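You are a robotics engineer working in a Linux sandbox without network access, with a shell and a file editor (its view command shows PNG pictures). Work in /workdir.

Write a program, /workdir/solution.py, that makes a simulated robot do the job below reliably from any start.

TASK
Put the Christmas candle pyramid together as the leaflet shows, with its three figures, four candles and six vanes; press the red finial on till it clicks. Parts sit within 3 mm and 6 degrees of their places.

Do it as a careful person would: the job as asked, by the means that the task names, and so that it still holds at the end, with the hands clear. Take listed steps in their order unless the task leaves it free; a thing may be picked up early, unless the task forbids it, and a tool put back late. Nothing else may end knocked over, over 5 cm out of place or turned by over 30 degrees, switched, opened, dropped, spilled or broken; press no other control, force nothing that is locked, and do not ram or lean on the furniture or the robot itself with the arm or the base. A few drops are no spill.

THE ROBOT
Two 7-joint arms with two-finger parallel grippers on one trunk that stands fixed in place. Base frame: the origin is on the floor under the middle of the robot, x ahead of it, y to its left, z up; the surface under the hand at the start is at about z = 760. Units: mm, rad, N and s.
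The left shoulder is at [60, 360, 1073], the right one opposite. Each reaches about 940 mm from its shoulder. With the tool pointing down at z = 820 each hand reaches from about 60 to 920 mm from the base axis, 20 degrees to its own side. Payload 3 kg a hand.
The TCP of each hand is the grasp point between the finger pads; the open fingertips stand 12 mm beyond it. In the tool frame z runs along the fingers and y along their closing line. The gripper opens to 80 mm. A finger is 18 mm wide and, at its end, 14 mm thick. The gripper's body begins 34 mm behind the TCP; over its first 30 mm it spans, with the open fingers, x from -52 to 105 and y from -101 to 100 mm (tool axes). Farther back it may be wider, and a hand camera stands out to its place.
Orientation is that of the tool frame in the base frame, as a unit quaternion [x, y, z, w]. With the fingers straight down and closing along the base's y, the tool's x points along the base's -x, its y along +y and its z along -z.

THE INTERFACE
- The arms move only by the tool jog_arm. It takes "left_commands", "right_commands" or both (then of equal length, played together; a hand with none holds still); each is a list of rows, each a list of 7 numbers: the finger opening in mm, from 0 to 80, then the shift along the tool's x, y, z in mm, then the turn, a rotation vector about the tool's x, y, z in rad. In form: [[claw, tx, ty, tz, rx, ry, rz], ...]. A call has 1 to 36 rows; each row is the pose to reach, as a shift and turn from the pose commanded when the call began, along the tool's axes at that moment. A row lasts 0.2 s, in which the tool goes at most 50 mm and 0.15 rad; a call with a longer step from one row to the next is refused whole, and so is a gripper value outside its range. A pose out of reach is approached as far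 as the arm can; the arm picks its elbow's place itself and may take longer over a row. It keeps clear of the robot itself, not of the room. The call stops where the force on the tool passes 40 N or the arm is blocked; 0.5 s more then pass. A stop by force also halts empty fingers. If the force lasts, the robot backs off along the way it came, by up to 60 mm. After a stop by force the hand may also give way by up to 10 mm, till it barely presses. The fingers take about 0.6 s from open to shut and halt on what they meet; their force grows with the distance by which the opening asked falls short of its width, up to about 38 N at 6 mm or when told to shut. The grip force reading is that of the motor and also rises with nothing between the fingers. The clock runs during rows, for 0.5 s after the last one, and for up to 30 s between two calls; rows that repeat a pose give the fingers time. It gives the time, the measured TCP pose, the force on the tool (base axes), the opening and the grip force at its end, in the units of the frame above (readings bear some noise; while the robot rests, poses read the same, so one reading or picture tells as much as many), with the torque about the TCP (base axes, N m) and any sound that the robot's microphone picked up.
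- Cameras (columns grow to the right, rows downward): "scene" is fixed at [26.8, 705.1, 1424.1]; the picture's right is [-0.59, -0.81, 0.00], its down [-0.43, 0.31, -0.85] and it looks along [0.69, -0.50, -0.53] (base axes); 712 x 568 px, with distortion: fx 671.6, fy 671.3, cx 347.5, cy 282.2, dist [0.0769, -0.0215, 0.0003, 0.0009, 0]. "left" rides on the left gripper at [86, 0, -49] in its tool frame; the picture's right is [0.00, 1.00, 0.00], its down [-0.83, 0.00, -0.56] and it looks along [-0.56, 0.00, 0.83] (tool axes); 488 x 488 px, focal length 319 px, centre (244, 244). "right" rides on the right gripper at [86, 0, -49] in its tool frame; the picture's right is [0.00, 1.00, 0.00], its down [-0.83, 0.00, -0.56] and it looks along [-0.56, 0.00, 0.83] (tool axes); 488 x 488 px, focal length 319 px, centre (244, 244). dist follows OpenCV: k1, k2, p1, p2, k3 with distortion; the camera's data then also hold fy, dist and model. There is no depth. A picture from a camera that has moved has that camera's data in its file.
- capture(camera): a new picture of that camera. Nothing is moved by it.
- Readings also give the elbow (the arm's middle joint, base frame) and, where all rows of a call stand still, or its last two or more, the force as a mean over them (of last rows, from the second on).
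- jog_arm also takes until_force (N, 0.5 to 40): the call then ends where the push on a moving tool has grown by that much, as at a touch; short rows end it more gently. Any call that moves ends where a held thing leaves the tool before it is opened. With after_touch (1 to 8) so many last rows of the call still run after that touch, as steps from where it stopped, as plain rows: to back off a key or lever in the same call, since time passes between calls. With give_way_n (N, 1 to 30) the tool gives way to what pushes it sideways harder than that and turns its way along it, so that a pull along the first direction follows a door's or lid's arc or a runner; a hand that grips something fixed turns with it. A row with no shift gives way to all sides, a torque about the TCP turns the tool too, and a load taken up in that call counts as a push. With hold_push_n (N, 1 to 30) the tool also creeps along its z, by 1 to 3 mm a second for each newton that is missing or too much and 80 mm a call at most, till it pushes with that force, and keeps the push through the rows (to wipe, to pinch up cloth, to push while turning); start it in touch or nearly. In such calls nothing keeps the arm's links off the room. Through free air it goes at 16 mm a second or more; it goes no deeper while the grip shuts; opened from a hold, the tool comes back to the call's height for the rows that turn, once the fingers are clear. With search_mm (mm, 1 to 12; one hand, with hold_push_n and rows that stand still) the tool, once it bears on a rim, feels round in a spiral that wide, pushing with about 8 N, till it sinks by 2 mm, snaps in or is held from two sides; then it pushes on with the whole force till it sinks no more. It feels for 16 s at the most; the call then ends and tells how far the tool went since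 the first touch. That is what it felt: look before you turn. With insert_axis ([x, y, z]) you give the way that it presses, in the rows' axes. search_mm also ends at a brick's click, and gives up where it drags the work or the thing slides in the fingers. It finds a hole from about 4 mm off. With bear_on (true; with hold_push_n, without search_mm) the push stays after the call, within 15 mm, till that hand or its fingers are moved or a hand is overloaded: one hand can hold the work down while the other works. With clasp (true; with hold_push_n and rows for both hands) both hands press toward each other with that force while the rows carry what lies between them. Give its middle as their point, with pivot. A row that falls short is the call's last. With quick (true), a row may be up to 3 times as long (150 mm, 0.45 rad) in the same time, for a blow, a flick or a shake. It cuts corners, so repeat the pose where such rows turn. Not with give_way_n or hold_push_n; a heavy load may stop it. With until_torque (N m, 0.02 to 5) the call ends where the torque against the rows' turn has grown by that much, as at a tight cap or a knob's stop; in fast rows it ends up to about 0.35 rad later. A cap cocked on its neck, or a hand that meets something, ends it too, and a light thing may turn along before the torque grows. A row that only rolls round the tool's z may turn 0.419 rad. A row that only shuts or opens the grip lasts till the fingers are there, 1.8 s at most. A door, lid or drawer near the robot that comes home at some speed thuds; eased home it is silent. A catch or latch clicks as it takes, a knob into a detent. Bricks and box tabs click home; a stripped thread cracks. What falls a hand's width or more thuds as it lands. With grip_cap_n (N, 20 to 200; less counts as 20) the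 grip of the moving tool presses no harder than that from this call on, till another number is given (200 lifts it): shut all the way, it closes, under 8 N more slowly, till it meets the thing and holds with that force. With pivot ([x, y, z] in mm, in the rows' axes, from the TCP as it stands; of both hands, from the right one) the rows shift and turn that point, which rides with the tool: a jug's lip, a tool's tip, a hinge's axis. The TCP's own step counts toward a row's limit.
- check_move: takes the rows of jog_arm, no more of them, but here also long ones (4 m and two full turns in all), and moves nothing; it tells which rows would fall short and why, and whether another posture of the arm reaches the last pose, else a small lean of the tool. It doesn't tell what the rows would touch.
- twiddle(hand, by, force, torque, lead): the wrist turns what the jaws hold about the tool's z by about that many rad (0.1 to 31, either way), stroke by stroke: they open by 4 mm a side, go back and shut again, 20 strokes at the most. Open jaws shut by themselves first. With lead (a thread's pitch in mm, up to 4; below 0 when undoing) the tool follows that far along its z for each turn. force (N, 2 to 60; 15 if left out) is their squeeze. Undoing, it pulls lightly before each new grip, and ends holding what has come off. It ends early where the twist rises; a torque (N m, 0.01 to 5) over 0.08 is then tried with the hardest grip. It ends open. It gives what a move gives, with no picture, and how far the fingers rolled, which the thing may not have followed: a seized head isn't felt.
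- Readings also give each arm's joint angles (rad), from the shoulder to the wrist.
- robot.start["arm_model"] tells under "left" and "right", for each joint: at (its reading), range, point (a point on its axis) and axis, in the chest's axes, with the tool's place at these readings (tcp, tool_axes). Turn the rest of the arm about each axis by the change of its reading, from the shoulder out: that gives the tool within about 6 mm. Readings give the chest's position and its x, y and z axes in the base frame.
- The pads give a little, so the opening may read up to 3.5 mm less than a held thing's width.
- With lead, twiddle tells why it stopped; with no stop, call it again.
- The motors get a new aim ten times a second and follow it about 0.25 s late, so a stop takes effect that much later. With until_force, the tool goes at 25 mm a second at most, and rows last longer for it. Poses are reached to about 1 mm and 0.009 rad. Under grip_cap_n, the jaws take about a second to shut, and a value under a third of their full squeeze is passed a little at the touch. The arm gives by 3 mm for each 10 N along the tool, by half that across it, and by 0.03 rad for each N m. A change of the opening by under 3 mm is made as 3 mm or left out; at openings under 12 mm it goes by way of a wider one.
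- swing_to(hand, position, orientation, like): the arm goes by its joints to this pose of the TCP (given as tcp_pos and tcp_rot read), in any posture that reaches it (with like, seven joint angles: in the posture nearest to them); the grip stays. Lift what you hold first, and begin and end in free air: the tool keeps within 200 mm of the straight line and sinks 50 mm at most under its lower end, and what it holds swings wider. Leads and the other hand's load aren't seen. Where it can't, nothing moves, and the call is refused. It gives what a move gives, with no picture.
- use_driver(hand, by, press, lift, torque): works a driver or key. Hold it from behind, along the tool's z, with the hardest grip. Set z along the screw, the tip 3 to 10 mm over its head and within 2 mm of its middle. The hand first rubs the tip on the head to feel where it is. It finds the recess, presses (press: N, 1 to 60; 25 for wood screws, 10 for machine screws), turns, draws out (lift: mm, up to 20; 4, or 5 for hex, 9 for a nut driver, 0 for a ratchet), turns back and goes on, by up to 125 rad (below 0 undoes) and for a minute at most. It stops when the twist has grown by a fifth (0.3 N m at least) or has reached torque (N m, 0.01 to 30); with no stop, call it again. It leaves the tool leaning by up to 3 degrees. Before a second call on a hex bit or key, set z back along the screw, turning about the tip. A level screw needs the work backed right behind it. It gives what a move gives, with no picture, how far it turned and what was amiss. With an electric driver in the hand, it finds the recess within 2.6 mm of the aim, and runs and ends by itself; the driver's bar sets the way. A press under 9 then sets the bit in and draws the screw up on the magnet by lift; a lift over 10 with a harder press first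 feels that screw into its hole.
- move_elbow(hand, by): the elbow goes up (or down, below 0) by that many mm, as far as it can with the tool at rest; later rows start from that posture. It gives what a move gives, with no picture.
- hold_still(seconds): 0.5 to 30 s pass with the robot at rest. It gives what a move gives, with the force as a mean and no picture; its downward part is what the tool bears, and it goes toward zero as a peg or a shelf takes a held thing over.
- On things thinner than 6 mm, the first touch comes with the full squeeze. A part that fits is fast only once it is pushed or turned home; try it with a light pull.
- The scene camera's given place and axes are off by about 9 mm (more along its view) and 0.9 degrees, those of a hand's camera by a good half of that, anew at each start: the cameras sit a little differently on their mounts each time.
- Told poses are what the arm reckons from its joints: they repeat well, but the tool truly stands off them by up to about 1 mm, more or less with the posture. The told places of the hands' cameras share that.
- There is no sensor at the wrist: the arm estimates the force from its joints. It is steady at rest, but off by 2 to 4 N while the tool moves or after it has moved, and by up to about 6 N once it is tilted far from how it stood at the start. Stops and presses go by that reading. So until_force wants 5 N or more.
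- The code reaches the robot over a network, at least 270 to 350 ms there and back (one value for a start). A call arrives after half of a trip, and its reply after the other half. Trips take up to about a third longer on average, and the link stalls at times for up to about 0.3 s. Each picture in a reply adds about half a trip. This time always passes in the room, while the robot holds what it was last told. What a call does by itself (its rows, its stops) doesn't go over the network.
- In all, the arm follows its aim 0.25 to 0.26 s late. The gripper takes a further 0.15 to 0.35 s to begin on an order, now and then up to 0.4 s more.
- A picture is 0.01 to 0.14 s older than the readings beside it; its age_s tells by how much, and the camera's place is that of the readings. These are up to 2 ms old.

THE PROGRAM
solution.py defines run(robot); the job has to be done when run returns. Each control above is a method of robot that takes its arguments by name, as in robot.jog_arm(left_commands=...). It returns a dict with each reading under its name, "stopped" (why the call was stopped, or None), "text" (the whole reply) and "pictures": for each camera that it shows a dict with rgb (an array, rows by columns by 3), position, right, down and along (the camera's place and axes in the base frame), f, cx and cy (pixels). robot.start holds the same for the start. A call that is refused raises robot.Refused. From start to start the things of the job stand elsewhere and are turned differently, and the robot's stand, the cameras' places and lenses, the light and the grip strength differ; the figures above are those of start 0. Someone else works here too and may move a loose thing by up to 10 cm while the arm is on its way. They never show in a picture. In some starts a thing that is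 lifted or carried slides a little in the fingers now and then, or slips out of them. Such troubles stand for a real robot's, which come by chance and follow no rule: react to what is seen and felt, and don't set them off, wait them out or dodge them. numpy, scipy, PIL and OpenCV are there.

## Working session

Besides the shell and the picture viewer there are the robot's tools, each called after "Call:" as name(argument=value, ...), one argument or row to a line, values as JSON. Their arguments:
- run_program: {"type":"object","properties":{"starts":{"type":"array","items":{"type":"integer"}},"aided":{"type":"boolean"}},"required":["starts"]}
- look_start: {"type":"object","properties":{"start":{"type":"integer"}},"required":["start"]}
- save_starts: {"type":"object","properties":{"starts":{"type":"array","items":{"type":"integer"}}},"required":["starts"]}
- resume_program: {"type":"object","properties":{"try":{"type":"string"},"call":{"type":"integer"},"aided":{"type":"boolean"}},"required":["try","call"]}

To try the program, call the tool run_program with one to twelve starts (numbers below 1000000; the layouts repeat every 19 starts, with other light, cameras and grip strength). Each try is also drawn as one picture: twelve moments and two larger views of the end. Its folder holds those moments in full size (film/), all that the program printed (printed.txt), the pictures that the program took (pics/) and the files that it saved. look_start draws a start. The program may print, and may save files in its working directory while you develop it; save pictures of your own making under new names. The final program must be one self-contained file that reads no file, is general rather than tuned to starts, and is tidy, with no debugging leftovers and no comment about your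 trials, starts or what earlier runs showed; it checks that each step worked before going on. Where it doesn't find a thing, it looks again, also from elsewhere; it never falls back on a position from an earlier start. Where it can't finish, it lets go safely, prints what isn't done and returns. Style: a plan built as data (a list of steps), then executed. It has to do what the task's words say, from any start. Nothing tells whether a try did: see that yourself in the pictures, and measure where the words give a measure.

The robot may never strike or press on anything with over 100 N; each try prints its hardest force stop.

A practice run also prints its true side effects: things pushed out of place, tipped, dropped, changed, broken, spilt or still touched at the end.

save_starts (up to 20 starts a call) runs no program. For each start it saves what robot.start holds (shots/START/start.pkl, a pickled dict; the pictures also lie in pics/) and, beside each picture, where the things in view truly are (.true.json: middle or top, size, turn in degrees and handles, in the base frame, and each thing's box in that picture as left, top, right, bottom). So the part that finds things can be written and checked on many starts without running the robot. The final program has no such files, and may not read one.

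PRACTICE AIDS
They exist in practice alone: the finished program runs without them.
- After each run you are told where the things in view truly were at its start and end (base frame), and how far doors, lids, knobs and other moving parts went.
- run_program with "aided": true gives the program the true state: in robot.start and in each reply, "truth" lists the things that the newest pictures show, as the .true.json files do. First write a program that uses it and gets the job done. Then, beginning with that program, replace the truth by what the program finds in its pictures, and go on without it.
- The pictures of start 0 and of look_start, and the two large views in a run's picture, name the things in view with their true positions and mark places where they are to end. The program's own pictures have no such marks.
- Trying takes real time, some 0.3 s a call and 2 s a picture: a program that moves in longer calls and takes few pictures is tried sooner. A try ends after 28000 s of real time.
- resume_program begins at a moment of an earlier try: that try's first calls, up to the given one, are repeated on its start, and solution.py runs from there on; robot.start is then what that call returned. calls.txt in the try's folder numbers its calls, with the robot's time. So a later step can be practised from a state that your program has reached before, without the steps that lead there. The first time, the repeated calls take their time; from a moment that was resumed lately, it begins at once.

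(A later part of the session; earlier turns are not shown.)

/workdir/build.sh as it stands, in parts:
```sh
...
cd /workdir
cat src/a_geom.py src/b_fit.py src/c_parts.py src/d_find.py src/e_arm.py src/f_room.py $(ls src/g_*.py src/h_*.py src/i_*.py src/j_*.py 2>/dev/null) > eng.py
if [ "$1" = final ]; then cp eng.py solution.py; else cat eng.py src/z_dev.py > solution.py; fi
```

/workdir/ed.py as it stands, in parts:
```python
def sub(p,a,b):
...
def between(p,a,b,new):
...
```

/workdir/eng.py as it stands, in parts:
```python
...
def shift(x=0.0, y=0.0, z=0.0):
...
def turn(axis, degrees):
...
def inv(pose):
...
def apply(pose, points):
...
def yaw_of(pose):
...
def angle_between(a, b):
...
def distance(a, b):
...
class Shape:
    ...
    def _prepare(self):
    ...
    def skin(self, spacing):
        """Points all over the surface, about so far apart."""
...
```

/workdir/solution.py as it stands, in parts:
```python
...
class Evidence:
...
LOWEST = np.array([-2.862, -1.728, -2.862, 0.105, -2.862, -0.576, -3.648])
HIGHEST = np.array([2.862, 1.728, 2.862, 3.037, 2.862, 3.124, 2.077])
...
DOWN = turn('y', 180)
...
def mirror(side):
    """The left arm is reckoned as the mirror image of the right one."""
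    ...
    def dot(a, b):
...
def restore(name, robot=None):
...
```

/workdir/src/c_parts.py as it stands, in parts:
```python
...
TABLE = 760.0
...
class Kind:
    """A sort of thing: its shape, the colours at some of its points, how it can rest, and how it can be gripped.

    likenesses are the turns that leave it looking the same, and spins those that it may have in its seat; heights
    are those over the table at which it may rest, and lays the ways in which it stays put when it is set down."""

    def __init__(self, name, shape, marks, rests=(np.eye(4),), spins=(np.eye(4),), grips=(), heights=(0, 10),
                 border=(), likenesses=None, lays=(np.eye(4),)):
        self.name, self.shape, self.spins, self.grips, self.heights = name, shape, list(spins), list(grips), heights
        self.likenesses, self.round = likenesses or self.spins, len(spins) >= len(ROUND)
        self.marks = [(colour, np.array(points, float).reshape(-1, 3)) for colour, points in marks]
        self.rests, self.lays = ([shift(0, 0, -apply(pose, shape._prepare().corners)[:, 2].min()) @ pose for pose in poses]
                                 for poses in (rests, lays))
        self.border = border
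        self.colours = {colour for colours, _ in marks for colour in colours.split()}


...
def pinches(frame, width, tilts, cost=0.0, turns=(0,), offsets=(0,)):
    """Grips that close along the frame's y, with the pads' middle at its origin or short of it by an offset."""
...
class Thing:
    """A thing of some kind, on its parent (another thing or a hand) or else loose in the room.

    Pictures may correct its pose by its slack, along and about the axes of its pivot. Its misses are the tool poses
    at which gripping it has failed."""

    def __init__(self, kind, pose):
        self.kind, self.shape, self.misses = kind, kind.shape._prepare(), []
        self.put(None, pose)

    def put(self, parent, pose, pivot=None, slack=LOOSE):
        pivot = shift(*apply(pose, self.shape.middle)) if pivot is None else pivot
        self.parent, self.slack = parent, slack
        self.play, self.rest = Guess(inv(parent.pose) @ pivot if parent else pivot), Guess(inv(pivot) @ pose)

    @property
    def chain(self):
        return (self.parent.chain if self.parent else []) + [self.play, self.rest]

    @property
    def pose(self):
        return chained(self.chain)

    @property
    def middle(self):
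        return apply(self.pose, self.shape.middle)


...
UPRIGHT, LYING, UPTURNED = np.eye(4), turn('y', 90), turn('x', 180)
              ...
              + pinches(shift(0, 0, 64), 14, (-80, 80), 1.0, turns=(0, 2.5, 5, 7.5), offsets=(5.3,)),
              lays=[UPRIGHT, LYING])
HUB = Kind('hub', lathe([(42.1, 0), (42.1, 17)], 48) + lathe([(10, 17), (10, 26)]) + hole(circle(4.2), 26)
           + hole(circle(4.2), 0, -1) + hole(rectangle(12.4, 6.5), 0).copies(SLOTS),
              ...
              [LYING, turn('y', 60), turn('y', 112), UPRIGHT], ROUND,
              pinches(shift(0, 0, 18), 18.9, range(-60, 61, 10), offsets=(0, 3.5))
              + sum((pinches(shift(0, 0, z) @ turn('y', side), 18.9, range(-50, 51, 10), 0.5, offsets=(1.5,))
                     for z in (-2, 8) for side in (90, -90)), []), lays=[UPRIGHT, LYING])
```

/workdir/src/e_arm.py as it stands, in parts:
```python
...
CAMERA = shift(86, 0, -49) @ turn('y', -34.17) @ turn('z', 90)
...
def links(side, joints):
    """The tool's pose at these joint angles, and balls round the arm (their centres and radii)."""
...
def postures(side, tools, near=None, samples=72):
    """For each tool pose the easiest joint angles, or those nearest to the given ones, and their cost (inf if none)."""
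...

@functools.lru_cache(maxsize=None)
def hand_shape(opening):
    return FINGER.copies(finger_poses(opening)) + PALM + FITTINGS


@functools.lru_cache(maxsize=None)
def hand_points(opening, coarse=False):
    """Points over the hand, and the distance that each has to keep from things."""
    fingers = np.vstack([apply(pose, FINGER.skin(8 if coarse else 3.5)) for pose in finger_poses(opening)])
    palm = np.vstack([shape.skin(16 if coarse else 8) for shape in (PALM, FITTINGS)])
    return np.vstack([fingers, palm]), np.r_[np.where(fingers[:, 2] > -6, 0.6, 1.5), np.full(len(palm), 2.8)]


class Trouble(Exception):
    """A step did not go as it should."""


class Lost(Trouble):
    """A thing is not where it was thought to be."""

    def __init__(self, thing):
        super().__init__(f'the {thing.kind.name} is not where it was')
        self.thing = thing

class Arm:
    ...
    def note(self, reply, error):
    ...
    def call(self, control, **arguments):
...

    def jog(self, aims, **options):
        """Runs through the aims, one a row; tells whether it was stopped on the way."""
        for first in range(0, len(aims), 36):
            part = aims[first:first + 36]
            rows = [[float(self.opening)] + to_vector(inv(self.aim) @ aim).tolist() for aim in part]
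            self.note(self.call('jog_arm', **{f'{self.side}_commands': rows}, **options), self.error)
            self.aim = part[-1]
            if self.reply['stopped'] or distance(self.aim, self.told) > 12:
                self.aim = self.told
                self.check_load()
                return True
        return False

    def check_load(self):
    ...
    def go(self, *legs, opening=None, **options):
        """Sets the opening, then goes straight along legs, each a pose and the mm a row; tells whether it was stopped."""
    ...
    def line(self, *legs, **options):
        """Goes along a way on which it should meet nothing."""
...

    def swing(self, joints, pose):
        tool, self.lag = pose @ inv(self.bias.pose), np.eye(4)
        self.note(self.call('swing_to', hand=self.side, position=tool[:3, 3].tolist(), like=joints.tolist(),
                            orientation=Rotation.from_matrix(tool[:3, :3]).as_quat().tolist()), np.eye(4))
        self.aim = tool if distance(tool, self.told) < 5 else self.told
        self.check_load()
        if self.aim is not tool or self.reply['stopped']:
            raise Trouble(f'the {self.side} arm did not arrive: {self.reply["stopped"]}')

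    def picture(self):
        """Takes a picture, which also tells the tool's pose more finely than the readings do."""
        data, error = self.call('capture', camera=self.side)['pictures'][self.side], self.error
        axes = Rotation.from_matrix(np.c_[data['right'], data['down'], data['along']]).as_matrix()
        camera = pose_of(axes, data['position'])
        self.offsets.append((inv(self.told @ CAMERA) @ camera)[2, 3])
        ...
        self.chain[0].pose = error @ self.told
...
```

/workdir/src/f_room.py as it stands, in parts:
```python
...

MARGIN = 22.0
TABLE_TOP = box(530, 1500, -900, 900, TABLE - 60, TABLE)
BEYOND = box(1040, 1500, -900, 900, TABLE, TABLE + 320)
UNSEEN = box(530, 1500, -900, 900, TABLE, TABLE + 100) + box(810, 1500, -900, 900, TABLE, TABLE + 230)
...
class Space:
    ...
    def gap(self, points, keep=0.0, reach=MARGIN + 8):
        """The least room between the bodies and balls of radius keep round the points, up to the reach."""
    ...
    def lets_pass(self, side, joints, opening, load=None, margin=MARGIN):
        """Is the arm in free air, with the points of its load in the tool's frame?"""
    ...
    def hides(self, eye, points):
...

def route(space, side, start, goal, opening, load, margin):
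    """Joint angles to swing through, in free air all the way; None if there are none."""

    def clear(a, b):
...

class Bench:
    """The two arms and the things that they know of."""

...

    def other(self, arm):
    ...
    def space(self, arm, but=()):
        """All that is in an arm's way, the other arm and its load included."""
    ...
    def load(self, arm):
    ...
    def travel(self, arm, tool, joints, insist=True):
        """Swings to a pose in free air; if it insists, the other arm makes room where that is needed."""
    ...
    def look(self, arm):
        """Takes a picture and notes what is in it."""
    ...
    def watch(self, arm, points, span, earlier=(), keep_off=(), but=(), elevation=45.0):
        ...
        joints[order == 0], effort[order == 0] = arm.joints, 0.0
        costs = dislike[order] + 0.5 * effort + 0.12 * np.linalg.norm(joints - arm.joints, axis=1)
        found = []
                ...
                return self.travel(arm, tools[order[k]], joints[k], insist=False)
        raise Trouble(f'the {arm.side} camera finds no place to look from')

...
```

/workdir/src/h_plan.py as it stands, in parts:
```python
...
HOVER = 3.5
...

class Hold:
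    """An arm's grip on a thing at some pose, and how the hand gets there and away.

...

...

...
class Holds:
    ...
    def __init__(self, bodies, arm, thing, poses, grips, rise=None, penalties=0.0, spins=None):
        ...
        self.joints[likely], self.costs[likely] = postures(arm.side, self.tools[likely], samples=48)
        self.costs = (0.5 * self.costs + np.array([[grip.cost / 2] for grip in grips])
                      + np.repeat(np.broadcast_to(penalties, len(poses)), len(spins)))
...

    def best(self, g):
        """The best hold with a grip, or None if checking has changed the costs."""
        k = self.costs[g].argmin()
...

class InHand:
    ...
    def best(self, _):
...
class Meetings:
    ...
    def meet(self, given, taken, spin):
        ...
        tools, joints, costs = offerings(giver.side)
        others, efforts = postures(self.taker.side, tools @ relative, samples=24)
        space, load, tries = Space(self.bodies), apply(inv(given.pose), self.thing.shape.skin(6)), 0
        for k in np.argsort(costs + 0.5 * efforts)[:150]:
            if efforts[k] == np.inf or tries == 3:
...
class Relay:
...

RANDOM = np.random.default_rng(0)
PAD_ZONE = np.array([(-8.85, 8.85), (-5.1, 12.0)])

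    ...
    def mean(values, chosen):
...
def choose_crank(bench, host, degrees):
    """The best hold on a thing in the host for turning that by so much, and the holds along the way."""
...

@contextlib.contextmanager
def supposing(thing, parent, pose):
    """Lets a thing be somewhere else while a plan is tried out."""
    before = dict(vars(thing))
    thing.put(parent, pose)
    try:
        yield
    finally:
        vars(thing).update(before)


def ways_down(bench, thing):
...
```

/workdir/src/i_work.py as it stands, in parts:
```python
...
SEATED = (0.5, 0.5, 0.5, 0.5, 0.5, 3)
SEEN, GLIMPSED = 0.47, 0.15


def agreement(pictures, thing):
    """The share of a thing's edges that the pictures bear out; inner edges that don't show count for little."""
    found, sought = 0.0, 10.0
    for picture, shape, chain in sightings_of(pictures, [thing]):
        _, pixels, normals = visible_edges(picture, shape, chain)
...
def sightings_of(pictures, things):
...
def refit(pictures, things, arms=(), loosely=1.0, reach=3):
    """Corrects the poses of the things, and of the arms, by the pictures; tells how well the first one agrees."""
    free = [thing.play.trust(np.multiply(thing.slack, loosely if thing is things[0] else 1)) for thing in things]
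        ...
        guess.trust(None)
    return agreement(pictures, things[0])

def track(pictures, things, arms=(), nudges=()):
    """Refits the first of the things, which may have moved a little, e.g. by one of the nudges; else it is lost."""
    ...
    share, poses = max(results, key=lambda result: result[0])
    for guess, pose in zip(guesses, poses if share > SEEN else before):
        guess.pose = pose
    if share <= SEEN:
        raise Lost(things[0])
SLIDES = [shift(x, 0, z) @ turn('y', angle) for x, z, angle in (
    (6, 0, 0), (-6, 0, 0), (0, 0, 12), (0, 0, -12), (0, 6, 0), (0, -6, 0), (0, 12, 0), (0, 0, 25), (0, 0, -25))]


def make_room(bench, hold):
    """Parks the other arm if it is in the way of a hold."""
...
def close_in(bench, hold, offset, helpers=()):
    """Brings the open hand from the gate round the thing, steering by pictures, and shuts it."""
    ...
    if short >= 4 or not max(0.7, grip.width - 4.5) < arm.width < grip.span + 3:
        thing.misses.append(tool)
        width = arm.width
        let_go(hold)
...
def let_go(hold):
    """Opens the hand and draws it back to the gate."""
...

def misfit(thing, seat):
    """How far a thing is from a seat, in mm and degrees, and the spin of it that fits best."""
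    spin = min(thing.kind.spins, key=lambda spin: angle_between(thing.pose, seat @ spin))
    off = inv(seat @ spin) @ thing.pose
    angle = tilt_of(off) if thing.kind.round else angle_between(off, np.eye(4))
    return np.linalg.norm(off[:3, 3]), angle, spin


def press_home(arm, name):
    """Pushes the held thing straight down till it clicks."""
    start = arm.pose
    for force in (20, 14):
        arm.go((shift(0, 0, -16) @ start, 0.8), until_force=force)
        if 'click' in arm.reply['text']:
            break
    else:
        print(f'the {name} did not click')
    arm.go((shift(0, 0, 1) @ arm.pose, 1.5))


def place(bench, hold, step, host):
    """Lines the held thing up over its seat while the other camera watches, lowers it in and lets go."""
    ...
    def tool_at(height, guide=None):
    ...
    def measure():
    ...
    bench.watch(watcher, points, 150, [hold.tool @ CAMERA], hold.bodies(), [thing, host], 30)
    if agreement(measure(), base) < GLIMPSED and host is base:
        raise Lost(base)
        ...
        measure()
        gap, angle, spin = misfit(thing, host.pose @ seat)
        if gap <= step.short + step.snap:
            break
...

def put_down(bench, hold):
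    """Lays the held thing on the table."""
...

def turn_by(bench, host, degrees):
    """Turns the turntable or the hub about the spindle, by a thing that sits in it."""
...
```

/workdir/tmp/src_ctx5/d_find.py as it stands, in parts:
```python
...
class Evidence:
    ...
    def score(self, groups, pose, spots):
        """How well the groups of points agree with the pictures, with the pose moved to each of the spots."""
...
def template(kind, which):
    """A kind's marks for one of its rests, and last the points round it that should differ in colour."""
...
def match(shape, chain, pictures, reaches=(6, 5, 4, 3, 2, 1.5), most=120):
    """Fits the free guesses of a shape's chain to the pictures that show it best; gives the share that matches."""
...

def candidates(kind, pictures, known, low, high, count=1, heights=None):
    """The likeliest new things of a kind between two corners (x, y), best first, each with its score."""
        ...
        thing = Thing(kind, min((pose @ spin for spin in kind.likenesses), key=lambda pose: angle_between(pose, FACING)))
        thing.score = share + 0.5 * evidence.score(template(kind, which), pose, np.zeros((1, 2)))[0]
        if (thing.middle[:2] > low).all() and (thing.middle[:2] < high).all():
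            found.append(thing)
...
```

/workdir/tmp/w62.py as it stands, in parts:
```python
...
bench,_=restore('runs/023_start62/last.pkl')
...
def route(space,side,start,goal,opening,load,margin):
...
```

```bash
cd /workdir && cp -r src tmp/src_ctx6 && echo '{}' > dev.json && cat > tmp/k.py <<'E'
import sys; sys.path.insert(0,'.')
from ed import *
# --- parts
sub('c_parts.py','''    are those over the table at which it may rest, and lays the ways in which it stays put when it is set down."""
''','''    are those over the table at which it may rest, and lays the ways in which it stays put when it is set down.
    The tool that puts it in should lean no more than lean."""
''')
sub('c_parts.py',"border=(), likenesses=None, lays=(np.eye(4),)):","border=(), likenesses=None, lays=(np.eye(4),), lean=180):")
sub('c_parts.py',"        self.border = border\n","        self.border, self.lean = border, lean\n")
sub('c_parts.py','''    Pictures may correct its pose by its slack, along and about the axes of its pivot. Its misses are the tool poses
    at which gripping it has failed."""
''','''    Pictures may correct its pose by its slack, along and about the axes of its pivot. It counts as seen where more
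    than its plainness of its edges match. Its misses are the holds with which something has gone wrong."""
''')
sub('c_parts.py',"self.kind, self.shape, self.misses = kind, kind.shape._prepare(), []","self.kind, self.shape, self.plainness, self.misses = kind, kind.shape._prepare(), 0.47, []")
sub('c_parts.py','''              pinches(shift(0, 0, 18), 18.9, range(-60, 61, 10), offsets=(0, 3.5))
''','''              pinches(shift(0, 0, 18), 18.9, range(-20, 21, 10), -0.8, offsets=(3.5,))
              + pinches(shift(0, 0, 18), 18.9, (30, 40, 50, 60, -30, -40, -50, -60), offsets=(0, 3.5))
''')
sub('c_parts.py',"lays=[UPRIGHT, LYING])\n# ---" if False else "for z in (-2, 8) for side in (90, -90)), []), lays=[UPRIGHT, LYING])","for z in (-2, 8) for side in (90, -90)), []), lays=[UPRIGHT, LYING], lean=20)")
# --- find
sub('d_find.py','''def candidates(kind''','''def sunk(thing, known):
    """The share of a thing's surface that lies deep inside known things."""
    points = apply(thing.pose, thing.shape.skin(max(3, thing.shape.radius / 10)))
    return np.any([other.shape.gap(apply(inv(other.pose), points), 0) < -1.5 for other in known] + [points[:, 2] < TABLE - 2],
                  axis=0).mean()


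def candidates(kind''')
sub('d_find.py','''        thing.score = share + 0.5 * evidence.score(template(kind, which), pose, np.zeros((1, 2)))[0]
''','''        thing.score = (share + 0.5 * evidence.score(template(kind, which), pose, np.zeros((1, 2)))[0]
                       - 1.5 * max(0.0, sunk(thing, known) - 0.2))
''')
# --- arm
sub('e_arm.py','''    def jog(self, aims, **options):
        """Runs through the aims, one a row; tells whether it was stopped on the way."""
''','''    def jog(self, aims, yields=12, **options):
        """Runs through the aims, one a row; tells whether it was stopped, or fell short by more than it may yield."""
''')
sub('e_arm.py',"distance(self.aim, self.told) > 12:","distance(self.aim, self.told) > yields:")
between('e_arm.py',"    def swing(self, joints, pose):","    def picture(self):",'''    def swing_once(self, joints, pose):
        """Tells whether the arm took the order."""
        tool = pose @ inv(self.bias.pose)
        try:
            reply = self.call('swing_to', hand=self.side, position=tool[:3, 3].tolist(), like=joints.tolist(),
                              orientation=Rotation.from_matrix(tool[:3, :3]).as_quat().tolist())
        except Trouble:
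            return False
        self.note(reply, np.eye(4))
        self.aim, self.lag = tool if distance(tool, self.told) < 5 else self.told, np.eye(4)
        self.check_load()
        if self.aim is not tool or reply['stopped']:
            raise Trouble(f'the {self.side} arm did not arrive: {reply["stopped"]}')
        return True

    def swing(self, joints, pose):
        """Goes to a pose by the joints; where the arm refuses that, in stages and the last bit straight."""
        for _ in range(8):
            if self.swing_once(joints, pose):
                return
            rest = joints - self.joints
            stages = [(q, links(self.side, q)[0]) for q in self.joints + np.outer((0.85, 0.7, 0.5, 0.3), rest)]
            if np.abs(rest).max() < 0.3:
                return self.line((stages[2][1], 12), (pose, 12))
            if not any(self.swing_once(*stage) for stage in stages):
                break
        raise Trouble(f'the {self.side} arm refuses to swing')

''')
# --- room
between('f_room.py',"        costs = dislike[order] + 0.5 * effort + 0.12","        raise Trouble(f'the {arm.side} camera finds",'''
        @functools.lru_cache(maxsize=None)
        def blindness(k):
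            if not space.lets_pass(arm.side, joints[k], arm.width, self.load(arm)):
                return np.inf
            camera, tool = cameras[order[k]], tools[order[k]]
            seen = apply(inv(camera), points)
            return 5 * np.mean(sight.hides(camera[:3, 3], points) | (np.abs(seen[:, :2]).max(1) > 0.72 * seen[:, 2])
                               | hand_shape(round(arm.width)).hides(CAMERA[:3, 3], apply(inv(tool), points), 2))

        for laziness in (0.12, 0.5, 1.5):
            costs, found = dislike[order] + 0.5 * effort + laziness * np.linalg.norm(joints - arm.joints, axis=1), []
            for k in np.argsort(costs)[:400]:
                if costs[k] == np.inf or len(found) > 3 and costs[k] > min(found)[0]:
                    break
                if blindness(k) < np.inf:
                    found.append((costs[k] + blindness(k), k))
            for _, k in sorted(found)[:4]:
                if order[k] == 0:
                    return
                if route(self.space(arm), arm.side, arm.joints, joints[k], arm.width, self.load(arm), MARGIN - 6):
                    return self.travel(arm, tools[order[k]], joints[k], insist=False)
''')
# --- plan
sub('h_plan.py','''class Hold:
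''','''def shunning(thing, tools):
    """The cost of tool poses that are like those at which something has gone wrong with the thing."""
    cost = np.zeros(tools.shape[:-2])
    for miss in thing.misses:
        alike = np.abs(np.einsum('...ij,ij->...j', tools[..., :3, :3], miss.tool[:3, :3]))[..., 1:].min(-1) > 0.93
        cost += 3 * (alike & (np.linalg.norm(tools[..., :3, 3] - miss.tool[:3, 3], axis=-1) < 12))
    return cost


class Hold:
''')
between('h_plan.py',"        self.costs = (0.5 * self.costs + np.array([[grip.cost / 2]","    def best(self, g):\n        \"\"\"The best hold with a grip",'''        self.costs = (0.5 * self.costs + np.repeat(np.broadcast_to(penalties, len(poses)), len(spins))
                      + np.array([[grip.cost / 2 + sum(miss.grip is grip for miss in thing.misses)] for grip in grips])
                      + shunning(thing, self.tools))
        if rise:
            self.costs += np.maximum(np.degrees(np.arccos(np.clip(-self.tools[..., 2, 2], -1, 1))) - thing.kind.lean, 0) / 4

''')
sub('h_plan.py',"        others, efforts = postures(self.taker.side, tools @ relative, samples=24)\n","        others, efforts = postures(self.taker.side, tools @ relative, samples=24)\n        costs = costs + shunning(self.thing, tools)\n")
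# --- work
sub('i_work.py',"SEEN, GLIMPSED = 0.47, 0.15\n","GLIMPSED = 0.15\n")
sub('i_work.py','''def agreement(pictures, thing):
    """The share of a thing's edges that''','''def agreement(pictures, things):
    """The share of the things' edges that''')
sub('i_work.py',"in sightings_of(pictures, [thing]):","in sightings_of(pictures, things):")
sub('i_work.py','''by the pictures; tells how well the first one agrees."""''','''by the pictures.

    Tells how well the first thing agrees with them, along with those of the others that sit on it."""''')
sub('i_work.py',"    return agreement(pictures, things[0])","    return agreement(pictures, [thing for thing in things if things[0] in (thing, thing.parent)])")
sub('i_work.py',"poses if share > SEEN else before","poses if share > things[0].plainness else before")
sub('i_work.py',"    if share <= SEEN:","    if share <= things[0].plainness:")
sub('i_work.py',"        thing.misses.append(tool)\n","")
sub('i_work.py','''def make_room(bench, hold):''','''@contextlib.contextmanager
def trying(*holds):
    """If something goes wrong with these holds, others are preferred from then on."""
    try:
        yield
    except Trouble:
        holds[0].thing.misses += holds
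        raise


def make_room(bench, hold):''')
between('i_work.py',"def misfit(thing, seat):","def place(bench",'''def misfit(thing, seat):
    """How far a thing is from a seat, in mm and degrees, and the spin of it that fits best."""
    spin = min(thing.kind.spins, key=lambda spin: angle_between(thing.pose, seat @ spin))
    if thing.kind.round:
        spin = spin @ turn('z', yaw_of(inv(seat @ spin) @ thing.pose))
    return distance(thing.pose, seat @ spin), angle_between(thing.pose, seat @ spin), spin


def press_home(arm):
    """Pushes the held thing straight down, harder and harder, till it clicks; tells whether it did."""
    start, clicked = arm.pose, False
    for depth in (11, 17, 24, 32):
        stopped = arm.go((shift(0, 0, -depth) @ start, 1.0), yields=50, until_force=30)
        clicked = any(sound in arm.reply['text'].partition('heard')[2] for sound in ('snap', 'click'))
        if clicked or stopped:
            break
    arm.go((arm.pose, 3), yields=50)
    return clicked


''')
sub('i_work.py',"    if agreement(measure(), base) <","    if agreement(measure(), [base]) <")
between('i_work.py',"        gap, angle, spin = misfit(thing, host.pose @ seat)\n        if gap <= step.short","def put_down",'''        gap = misfit(thing, host.pose @ seat)[0]
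        if gap <= step.short + step.snap and (not step.snap or press_home(arm)):
            break
        lead = [(shift(0, 0, step.depth + HOVER - gap) @ arm.pose, 3)]
    else:
        arm.line(*lead, (tool_at(step.rise + 3), 4), (hold.outlet[0], 12))
        raise Trouble(f'the {thing.kind.name} stopped {gap:.1f} mm short')
    pose = host.pose @ seat if step.snap else thing.pose @ inv(misfit(thing, host.pose @ seat)[2])
    thing.put(host, pose, host.pose @ seat, SEATED)
    let_go(hold)
    measure()


''')
between('i_work.py',"def turn_by(bench, host, degrees):",None,'''def riders_of(bench, host):
    return [thing for thing in bench.things if thing.parent is host]


def turn_by(bench, host, degrees):
    """Turns the turntable or the hub about the spindle, by a thing that sits in it."""
    degrees += BACKLASH * np.sign(degrees)
    hold, arc = choose_crank(bench, host, degrees)
    arm, rider = hold.arm, hold.thing
    seated = (host, rider.play, rider.rest, rider.slack)
    with trying(hold):
        make_room(bench, hold)
        make_room(bench, arc[-1])
        close_in(bench, hold, inv(rider.pose) @ hold.tool)
        rider.parent, rider.play, rider.rest, rider.slack = seated
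        arm.held, start, tool = None, host.pose, arm.pose
        arm.go(*[(start @ turn('z', angle) @ inv(start) @ tool, 6) for angle in np.linspace(0, degrees, len(arc))[1:]],
               until_force=12)
        host.put(host.parent, start @ turn('z', yaw_of(arm.pose @ inv(tool))), start, host.slack)
        let_go(arc[-1])
        track([bench.look(arm)], [host] + riders_of(bench, host), [arm], TWISTS)
''')
sub('i_work.py',"GLIMPSED = 0.15\n","GLIMPSED = 0.15\nBACKLASH = 1.3\n")
sub('i_work.py',"(0, 12, 0), (0, 0, 25), (0, 0, -25))]\n","(0, 12, 0), (0, 0, 25), (0, 0, -25))]\nTWISTS = [turn('z', angle) for angle in (8, -8, 16, -16, 25, -25)]\n")
E
python tmp/k.py && ./build.sh && python -c "import solution" && python tmp/w62.py
```

```text
left [-0.69  1.11  1.01  1.35  0.5   1.02 -3.31] [809.91 228.63 994.77] 35.0
right [ 0.26  0.9   0.62  1.03 -0.59  1.17 -2.76] [ 722.09   93.84 1014.64] 11.4
route right [ 721.93   93.61 1014.38] -> [ 722.01   92.86 1015.04] [ 0.25  0.9   0.64  1.03 -0.6   1.17 -2.77] True start free True
route left [809.6  229.38 995.24] -> [652.86  55.49 956.43] [ 0.15  0.82  0.7   1.96 -2.3   1.94 -0.7 ] False start free True
route left [809.6  229.38 995.24] -> [654.03 144.05 956.43] [-0.78  0.77  0.98  2.32  2.58  1.2  -0.38] False start free True
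route left [809.6  229.38 995.24] -> [668.34 162.2  956.43] [-0.32  0.52  0.45  2.25  2.37  1.34  0.11] False start free True
route left [809.6  229.38 995.24] -> [684.74 145.81 947.06] [-0.24  0.58  0.4   2.18  2.39  1.33  0.11] False start free True
route left [809.6  229.38 995.24] -> [652.86  55.49 956.43] [ 0.15  0.82  0.7   1.96 -2.3   1.94 -0.7 ] False start free True
route left [809.6  229.38 995.24] -> [644.9  122.81 956.43] [-0.96  1.34  1.21  2.33  2.65  1.22 -1.03] False start free True
route left [809.6  229.38 995.24] -> [654.03 144.05 956.43] [-0.78  0.77  0.98  2.32  2.58  1.2  -0.38] False start free True
route left [809.6  229.38 995.24] -> [674.1  132.46 947.06] [-0.7   0.82  0.94  2.24  2.58  1.18 -0.38] False start free TrueTraceback (most recent call last):
  File "/workdir/solution.py", line 922, in call
    return getattr(self.robot, control)(**arguments)
           ~~~~~~~^^^^^^^^^^^^^^^^^^^^^
AttributeError: 'NoneType' object has no attribute 'capture'

During handling of the above exception, another exception occurred:

Traceback (most recent call last):
  File "/workdir/tmp/w62.py", line 14, in <module>
    try: PLAN[15].advance(bench)
         ~~~~~~~~~~~~~~~~^^^^^^^
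  File "/workdir/solution.py", line 2114, in advance
    place(bench, way[3], self, host)
    ~~~~~^^^^^^^^^^^^^^^^^^^^^^^^^^^
  File "/workdir/solution.py", line 2006, in place
    if agreement(measure(), [base]) < GLIMPSED and host is base:
                 ~~~~~~~^^
  File "/workdir/solution.py", line 1985, in measure
    pictures = [bench.look(arm), bench.look(watcher)]
                ~~~~~~~~~~^^^^^
  File "/workdir/solution.py", line 1186, in look
    picture, other = arm.picture(), self.other(arm)
                     ~~~~~~~~~~~^^
  File "/workdir/solution.py", line 989, in picture
    data, error = self.call('capture', camera=self.side)['pictures'][self.side], self.error
                  ~~~~~~~~~^^^^^^^^^^^^^^^^^^^^^^^^^^^^^
  File "/workdir/solution.py", line 923, in call
    except self.robot.Refused as refusal:
           ^^^^^^^^^^^^^^^^^^
AttributeError: 'NoneType' object has no attribute 'Refused'
```

```bash
cd /workdir && cat > tmp/w62.py <<'E'
import sys; sys.path.insert(0,'.')
from devlib import *
import solution as S
bench,_=restore('runs/023_start62/last.pkl')
arm=bench.arms[0]; space=bench.space(arm); side='left'; opening=arm.width; load=None; margin=16
start=arm.joints
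for goal in (np.array([ 0.15,0.82,0.7,1.96,-2.3,1.94,-0.7]),np.array([-0.32,0.52,0.45,2.25,2.37,1.34,0.11])):
    def clear(a, b):
        ends = [links(side, q)[0][:3, 3] for q in (a, b)]
        count = int(np.abs(b - a) @ (30, 30, 20, 20, 10, 12, 5)) + 2
        for share in sorted(np.linspace(0, 1, count + 1)[1:-1], key=lambda share: (share * 7.3) % 1):
            joints = a + share * (b - a)
            tcp = links(side, joints)[0][:3, 3]
            if tcp[2] < min(ends[0][2], ends[1][2]) - 40: return 's'
            if np.linalg.norm(tcp - np.dot((1 - share, share), ends)) > 180: return 'o'
            if not space.lets_pass(side, joints, opening, load, margin): return 'x'
        return '+'
    nodes = [start, goal]
    for joints in (start, goal, (start + goal) / 2):
        moves = [shift(-back, 0, up) for back, up in ((0, 70), (70, 0), (70, 110), (160, 40), (150, 190))]
        found, costs = postures(side, np.array(moves) @ links(side, joints)[0], joints)
        nodes += list(found[costs < np.inf])
    nodes += list(postures(side, [shift(x, y * mirror(side)[1], z) @ DOWN for x, y, z in (
        (560, -380, 1100), (560, -100, 1120), (420, -250, 1050))])[0])
    for q in nodes: print(q,links(side,q)[0][:3,3].round(),space.lets_pass(side,q,opening,load),''.join(clear(q,r) for r in nodes))
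E
python tmp/w62.py
```

```text
[-0.69  1.11  1.01  1.35  0.5   1.02 -3.31] [810. 229. 995.] True +s+++++ssssxxxxxxsxx
[ 0.15  0.82  0.7   1.96 -2.3   1.94 -0.7 ] [652.  53. 957.] True s+sssssx+x+xxxx+xxxx
[-0.71  1.03  1.06  1.34  0.51  1.06 -3.22] [ 810.  229. 1065.] True +s+++++sxxssxxxxxsss
[-0.9   0.98  1.1   1.72  0.59  0.9  -3.41] [740. 229. 995.] True +s+++++ssssxxxxxxsxs
[-0.95  0.83  1.19  1.69  0.64  0.99 -3.28] [ 740.  229. 1105.] True +s+++++xxxssxxxxxsxs
[-1.22  0.86  1.35  2.09  0.65  0.81 -3.44] [ 650.  229. 1035.] True +x+++++sssssxxxxxsxs
[-1.34  0.78  1.58  1.96  0.6   0.93 -3.16] [ 660.  229. 1185.] True +s+++++sxsssxxxxxsss
[ 0.11  0.65  0.74  2.01 -2.23  1.86 -0.76] [ 652.   53. 1027.] False sxssssxxxxxxxxxxxxxx
[ 0.15  0.76  0.77  2.13 -2.2   2.06 -0.62] [582.  53. 957.] True s+sssssx+x+xxxx+xxx+
[ 0.04  0.48  0.89  2.19 -2.09  1.91 -0.74] [ 582.   53. 1067.] False sxsssssxxxxxxxxxxsxx
[ 0.15  0.59  0.93  2.33 -1.98  2.14 -0.56] [492.  53. 997.] True s+ssssxx+x+xxxx+xxx+
[-0.15  0.11  1.18  2.34 -1.82  1.78 -0.79] [ 502.   53. 1147.] False xxxssssxxxxxxxxxxsxx
[-0.3   0.84  0.91  1.67 -0.81  1.55 -2.05] [601. 171. 873.] False xxxxxxxxxxxxxxxxxxxx
[-0.36  0.85  0.91  1.93 -0.87  1.38 -1.9 ] [531. 171. 803.] False xxxxxxxxxxxxxxxxxxxx
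[-0.47  0.66  1.07  1.94 -0.72  1.51 -1.99] [531. 171. 913.] False xxxxxxxxxxxxxxxxxxxx
[-0.55  0.67  1.11  2.24 -0.79  1.32 -1.81] [441. 171. 843.] True x+xxxxxx+x+xxxx+xxx+
[-0.86  0.71  1.58  2.13 -0.71  1.69 -1.84] [451. 171. 993.] False xxxxxxxxxxsxxxxxxsss
[ 0.11 -0.16 -0.15  2.18 -0.03  1.13 -0.02] [ 560.  380. 1100.] True sxsssssxxxxxxxxxs+x+
[ 1.36  0.03 -0.89  1.92  0.02  1.2   0.46] [ 560.  100. 1120.] False xxsxsxsxxxxxxxxxxxxx
[ 0.31 -0.51 -0.01  2.63 -0.01  1.02  0.3 ] [ 420.  250. 1050.] True sxssxssx+x+xxxx+s+x+
[-0.69  1.11  1.01  1.35  0.5   1.02 -3.31] [810. 229. 995.] True +x+++++xxxxxxxxxxsxx
[-0.32  0.52  0.45  2.25  2.37  1.34  0.11] [668. 158. 960.] True x+xxxxxx+x+xxxx+xxxx
[-0.71  1.03  1.06  1.34  0.51  1.06 -3.22] [ 810.  229. 1065.] True +x+++++xxxxxxxxxxsss
[-0.9   0.98  1.1   1.72  0.59  0.9  -3.41] [740. 229. 995.] True +x+++++xxxxxxxxxxsxs
[-0.95  0.83  1.19  1.69  0.64  0.99 -3.28] [ 740.  229. 1105.] True +x+++++xxxxxxxxxxsxs
[-1.22  0.86  1.35  2.09  0.65  0.81 -3.44] [ 650.  229. 1035.] True +x+++++sxxxsxxxxxsxs
[-1.34  0.78  1.58  1.96  0.6   0.93 -3.16] [ 660.  229. 1185.] True +x+++++xxxxsxxxxxsss
[-0.32  0.33  0.47  2.29  2.42  1.27  0.23] [ 668.  158. 1030.] False xxxxxsxxxxxxxxxxxxxx
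[-0.38  0.4   0.5   2.48  2.4   1.44  0.05] [598. 158. 960.] True x+xxxxxx++++xxx+x+x+
[-0.31  0.04  0.48  2.54  2.5   1.32  0.31] [ 598.  158. 1070.] False xxxxxsxx++++xxx+x+x+
[-0.43  0.07  0.61  2.79  2.52  1.53  0.12] [ 508.  158. 1000.] True x+xxxxxx++++x+x+x+x+
[-0.11 -0.41  0.36  2.76  2.57  1.2   0.52] [ 518.  158. 1150.] True xxxxsssx++++xxx+x+x+
[-0.51  0.66  0.73  1.83  1.51  1.22 -1.51] [ 697.  101. 1052.] False xxxxxxxxxxxxxxxxxsss
[-0.64  0.7   0.83  2.06  1.5   1.18 -1.72] [627. 101. 982.] False xxxxxxxxxx+xxxxxxsss
[-0.57  0.37  0.74  2.1   1.66  1.32 -1.54] [ 627.  101. 1092.] False xxxxxxxxxxxxxxxxxsss
[-0.59  0.3   0.73  2.38  1.72  1.4  -1.76] [ 537.  101. 1022.] True x+xxxxxx++++xxx+x+xs
[-0.67 -0.1   0.78  2.36  1.85  1.54 -1.4 ] [ 547.  101. 1172.] False xxxxxxsxxxxxxxxxxxxx
[ 0.11 -0.16 -0.15  2.18 -0.03  1.13 -0.02] [ 560.  380. 1100.] True sxsssssx++++ssx+x+x+
[ 1.36  0.03 -0.89  1.92  0.02  1.2   0.46] [ 560.  100. 1120.] False xxsxsxsxxxxxsxsxxxxx
[ 0.31 -0.51 -0.01  2.63 -0.01  1.02  0.3 ] [ 420.  250. 1050.] True sxssxssx++++xsxsx+x+
```

```bash
cd /workdir && cat > tmp/k.py <<'E'
import sys; sys.path.insert(0,'.')
from ed import *
between('f_room.py',"def route(space","class Bench:",'''def stages(side, start, goal):
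    """Cuts a swing into such as keep the tool near the straight line, which the arm then does as they are."""
    shares = np.linspace(0, 1, 9)[:, None]
    tcps = np.array([links(side, joints)[0][:3, 3] for joints in start + shares * (goal - start)])
    if (tcps[:, 2].min() > min(tcps[0, 2], tcps[-1, 2]) - 38
            and np.linalg.norm(tcps - tcps[0] - shares * (tcps[-1] - tcps[0]), axis=1).max() < 170):
        return [goal]
    return stages(side, start, (start + goal) / 2) + stages(side, (start + goal) / 2, goal)


def route(space, side, start, goal, opening, load, margin):
    """Joint angles to swing through, in free air all the way; None if there are none."""

    def free(joints, room):
        x, _, z = links(side, joints)[0][:3, 3]
        return x > 380 and z > TABLE + 15 and space.lets_pass(side, joints, opening, load, room)

    @functools.lru_cache(maxsize=None)
    def clear(a, b):
        count = int(np.abs(nodes[b] - nodes[a]) @ (30, 30, 20, 20, 10, 12, 5)) + 2
        return all(free(nodes[a] + share * (nodes[b] - nodes[a]), margin)
                   for share in sorted(np.linspace(0, 1, count + 1)[1:-1], key=lambda share: (share * 7.3) % 1))

    def shortest():
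        queue, reached = [(0.0, 0.0, (0,))], set()
        while queue:
            _, spent, path = heapq.heappop(queue)
            if path[-1] in reached or len(path) > 1 and not clear(*path[-2:]):
                continue
            if path[-1] == 1:
                return [joints for a, b in zip(path, path[1:]) for joints in stages(side, nodes[a], nodes[b])]
            reached.add(path[-1])
            for k in set(range(len(nodes))) - reached:
                cost = spent + 1 + np.linalg.norm(nodes[k] - nodes[path[-1]])
                heapq.heappush(queue, (cost + (k != 1) + np.linalg.norm(nodes[k] - goal), cost, path + (k,)))
        return None

    nodes, offers = [start, goal], []
    moves = np.array([shift(-back, 0, up) for back, up in ((0, 70), (70, 0), (70, 110), (160, 40), (150, 190))])
    for joints in (start, goal, (start + goal) / 2):
        found, costs = postures(side, moves @ links(side, joints)[0], joints)
        offers += list(found[costs < np.inf])
    offers += list(postures(side, [shift(x, y * mirror(side)[1], z) @ DOWN for x, y, z in (
        (560, -380, 1100), (560, -100, 1120), (420, -250, 1050))])[0])
    for _ in range(3):
        nodes += list(itertools.islice((joints for joints in offers if free(joints, MARGIN)), 18))
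        path = shortest()
        if path:
            return path
        pairs, shares = RANDOM.choice(nodes, (2, 200)), RANDOM.uniform(0, 1, (200, 7))
        offers = np.clip(pairs[0] + shares * (pairs[1] - pairs[0]) + RANDOM.normal(0, 0.15, (200, 7)), LOWEST + 0.2, HIGHEST - 0.25)
    return None


''')
sub('h_plan.py',"RANDOM = np.random.default_rng(0)\n","")
sub('f_room.py',"MARGIN = 22.0\n","MARGIN = 22.0\nRANDOM = np.random.default_rng(0)\n")
E
python tmp/k.py && ./build.sh && cat > tmp/w62.py <<'E'
import sys; sys.path.insert(0,'.')
from devlib import *
import solution as S
bench,_=restore('runs/023_start62/last.pkl')
arm=bench.arms[0]; space=bench.space(arm); side='left'; opening=arm.width; load=None; margin=16
start=arm.joints
for goal in (np.array([ 0.15,0.82,0.7,1.96,-2.3,1.94,-0.7]),np.array([-0.32,0.52,0.45,2.25,2.37,1.34,0.11]),np.array([-0.78,0.77,0.98,2.32,2.58,1.2,-0.38]),postures('left',shift(500,440,1080)@DOWN)[0][0]):
    t=time.time(); r=route(space,side,start,goal,opening,load,margin); print('%.1fs'%(time.time()-t))
    for q in r or []: print('   ',q,links(side,q)[0][:3,3].round(),links(side,q)[1][0].round())
E
python tmp/w62.py
```

```text
0.2s
    [-0.9   0.98  1.1   1.72  0.59  0.9  -3.41] [740. 229. 995.] [ 293.  560. 1191.]
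    [-0.39  0.41  0.48  1.95  0.28  1.01 -1.72] [636. 267. 931.] [ 255.  433. 1327.]
    [ 0.11 -0.16 -0.15  2.18 -0.03  1.13 -0.02] [ 560.  380. 1100.] [  89.  404. 1397.]
    [ 0.31 -0.51 -0.01  2.63 -0.01  1.02  0.3 ] [ 420.  250. 1050.] [  -7.  419. 1389.]
    [ 0.15  0.76  0.77  2.13 -2.2   2.06 -0.62] [582.  53. 957.] [ 330.  285. 1245.]
    [ 0.15  0.82  0.7   1.96 -2.3   1.94 -0.7 ] [652.  53. 957.] [ 342.  291. 1226.]
0.2s
    [-0.9   0.98  1.1   1.72  0.59  0.9  -3.41] [740. 229. 995.] [ 293.  560. 1191.]
    [-0.39  0.41  0.48  1.95  0.28  1.01 -1.72] [636. 267. 931.] [ 255.  433. 1327.]
    [ 0.11 -0.16 -0.15  2.18 -0.03  1.13 -0.02] [ 560.  380. 1100.] [  89.  404. 1397.]
    [-0.38  0.4   0.5   2.48  2.4   1.44  0.05] [598. 158. 960.] [ 254.  428. 1329.]
    [-0.32  0.52  0.45  2.25  2.37  1.34  0.11] [668. 158. 960.] [ 284.  430. 1303.]
0.2s
    [-0.9   0.98  1.1   1.72  0.59  0.9  -3.41] [740. 229. 995.] [ 293.  560. 1191.]
    [-0.39  0.41  0.48  1.95  0.28  1.01 -1.72] [636. 267. 931.] [ 255.  433. 1327.]
    [ 0.11 -0.16 -0.15  2.18 -0.03  1.13 -0.02] [ 560.  380. 1100.] [  89.  404. 1397.]
    [-0.89  0.69  1.05  2.54  2.61  1.32 -0.42] [586. 149. 957.] [ 264.  525. 1270.]
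    [-0.78  0.77  0.98  2.32  2.58  1.2  -0.38] [656. 149. 957.] [ 289.  518. 1248.]
0.1s
    [-0.44  0.4   0.51  1.86  0.25  1.05 -1.74] [665. 284. 969.] [ 251.  439. 1329.]
    [-0.18 -0.31  0.    2.38  0.    1.07 -0.18] [ 500.  440. 1080.] [  37.  391. 1399.]
```

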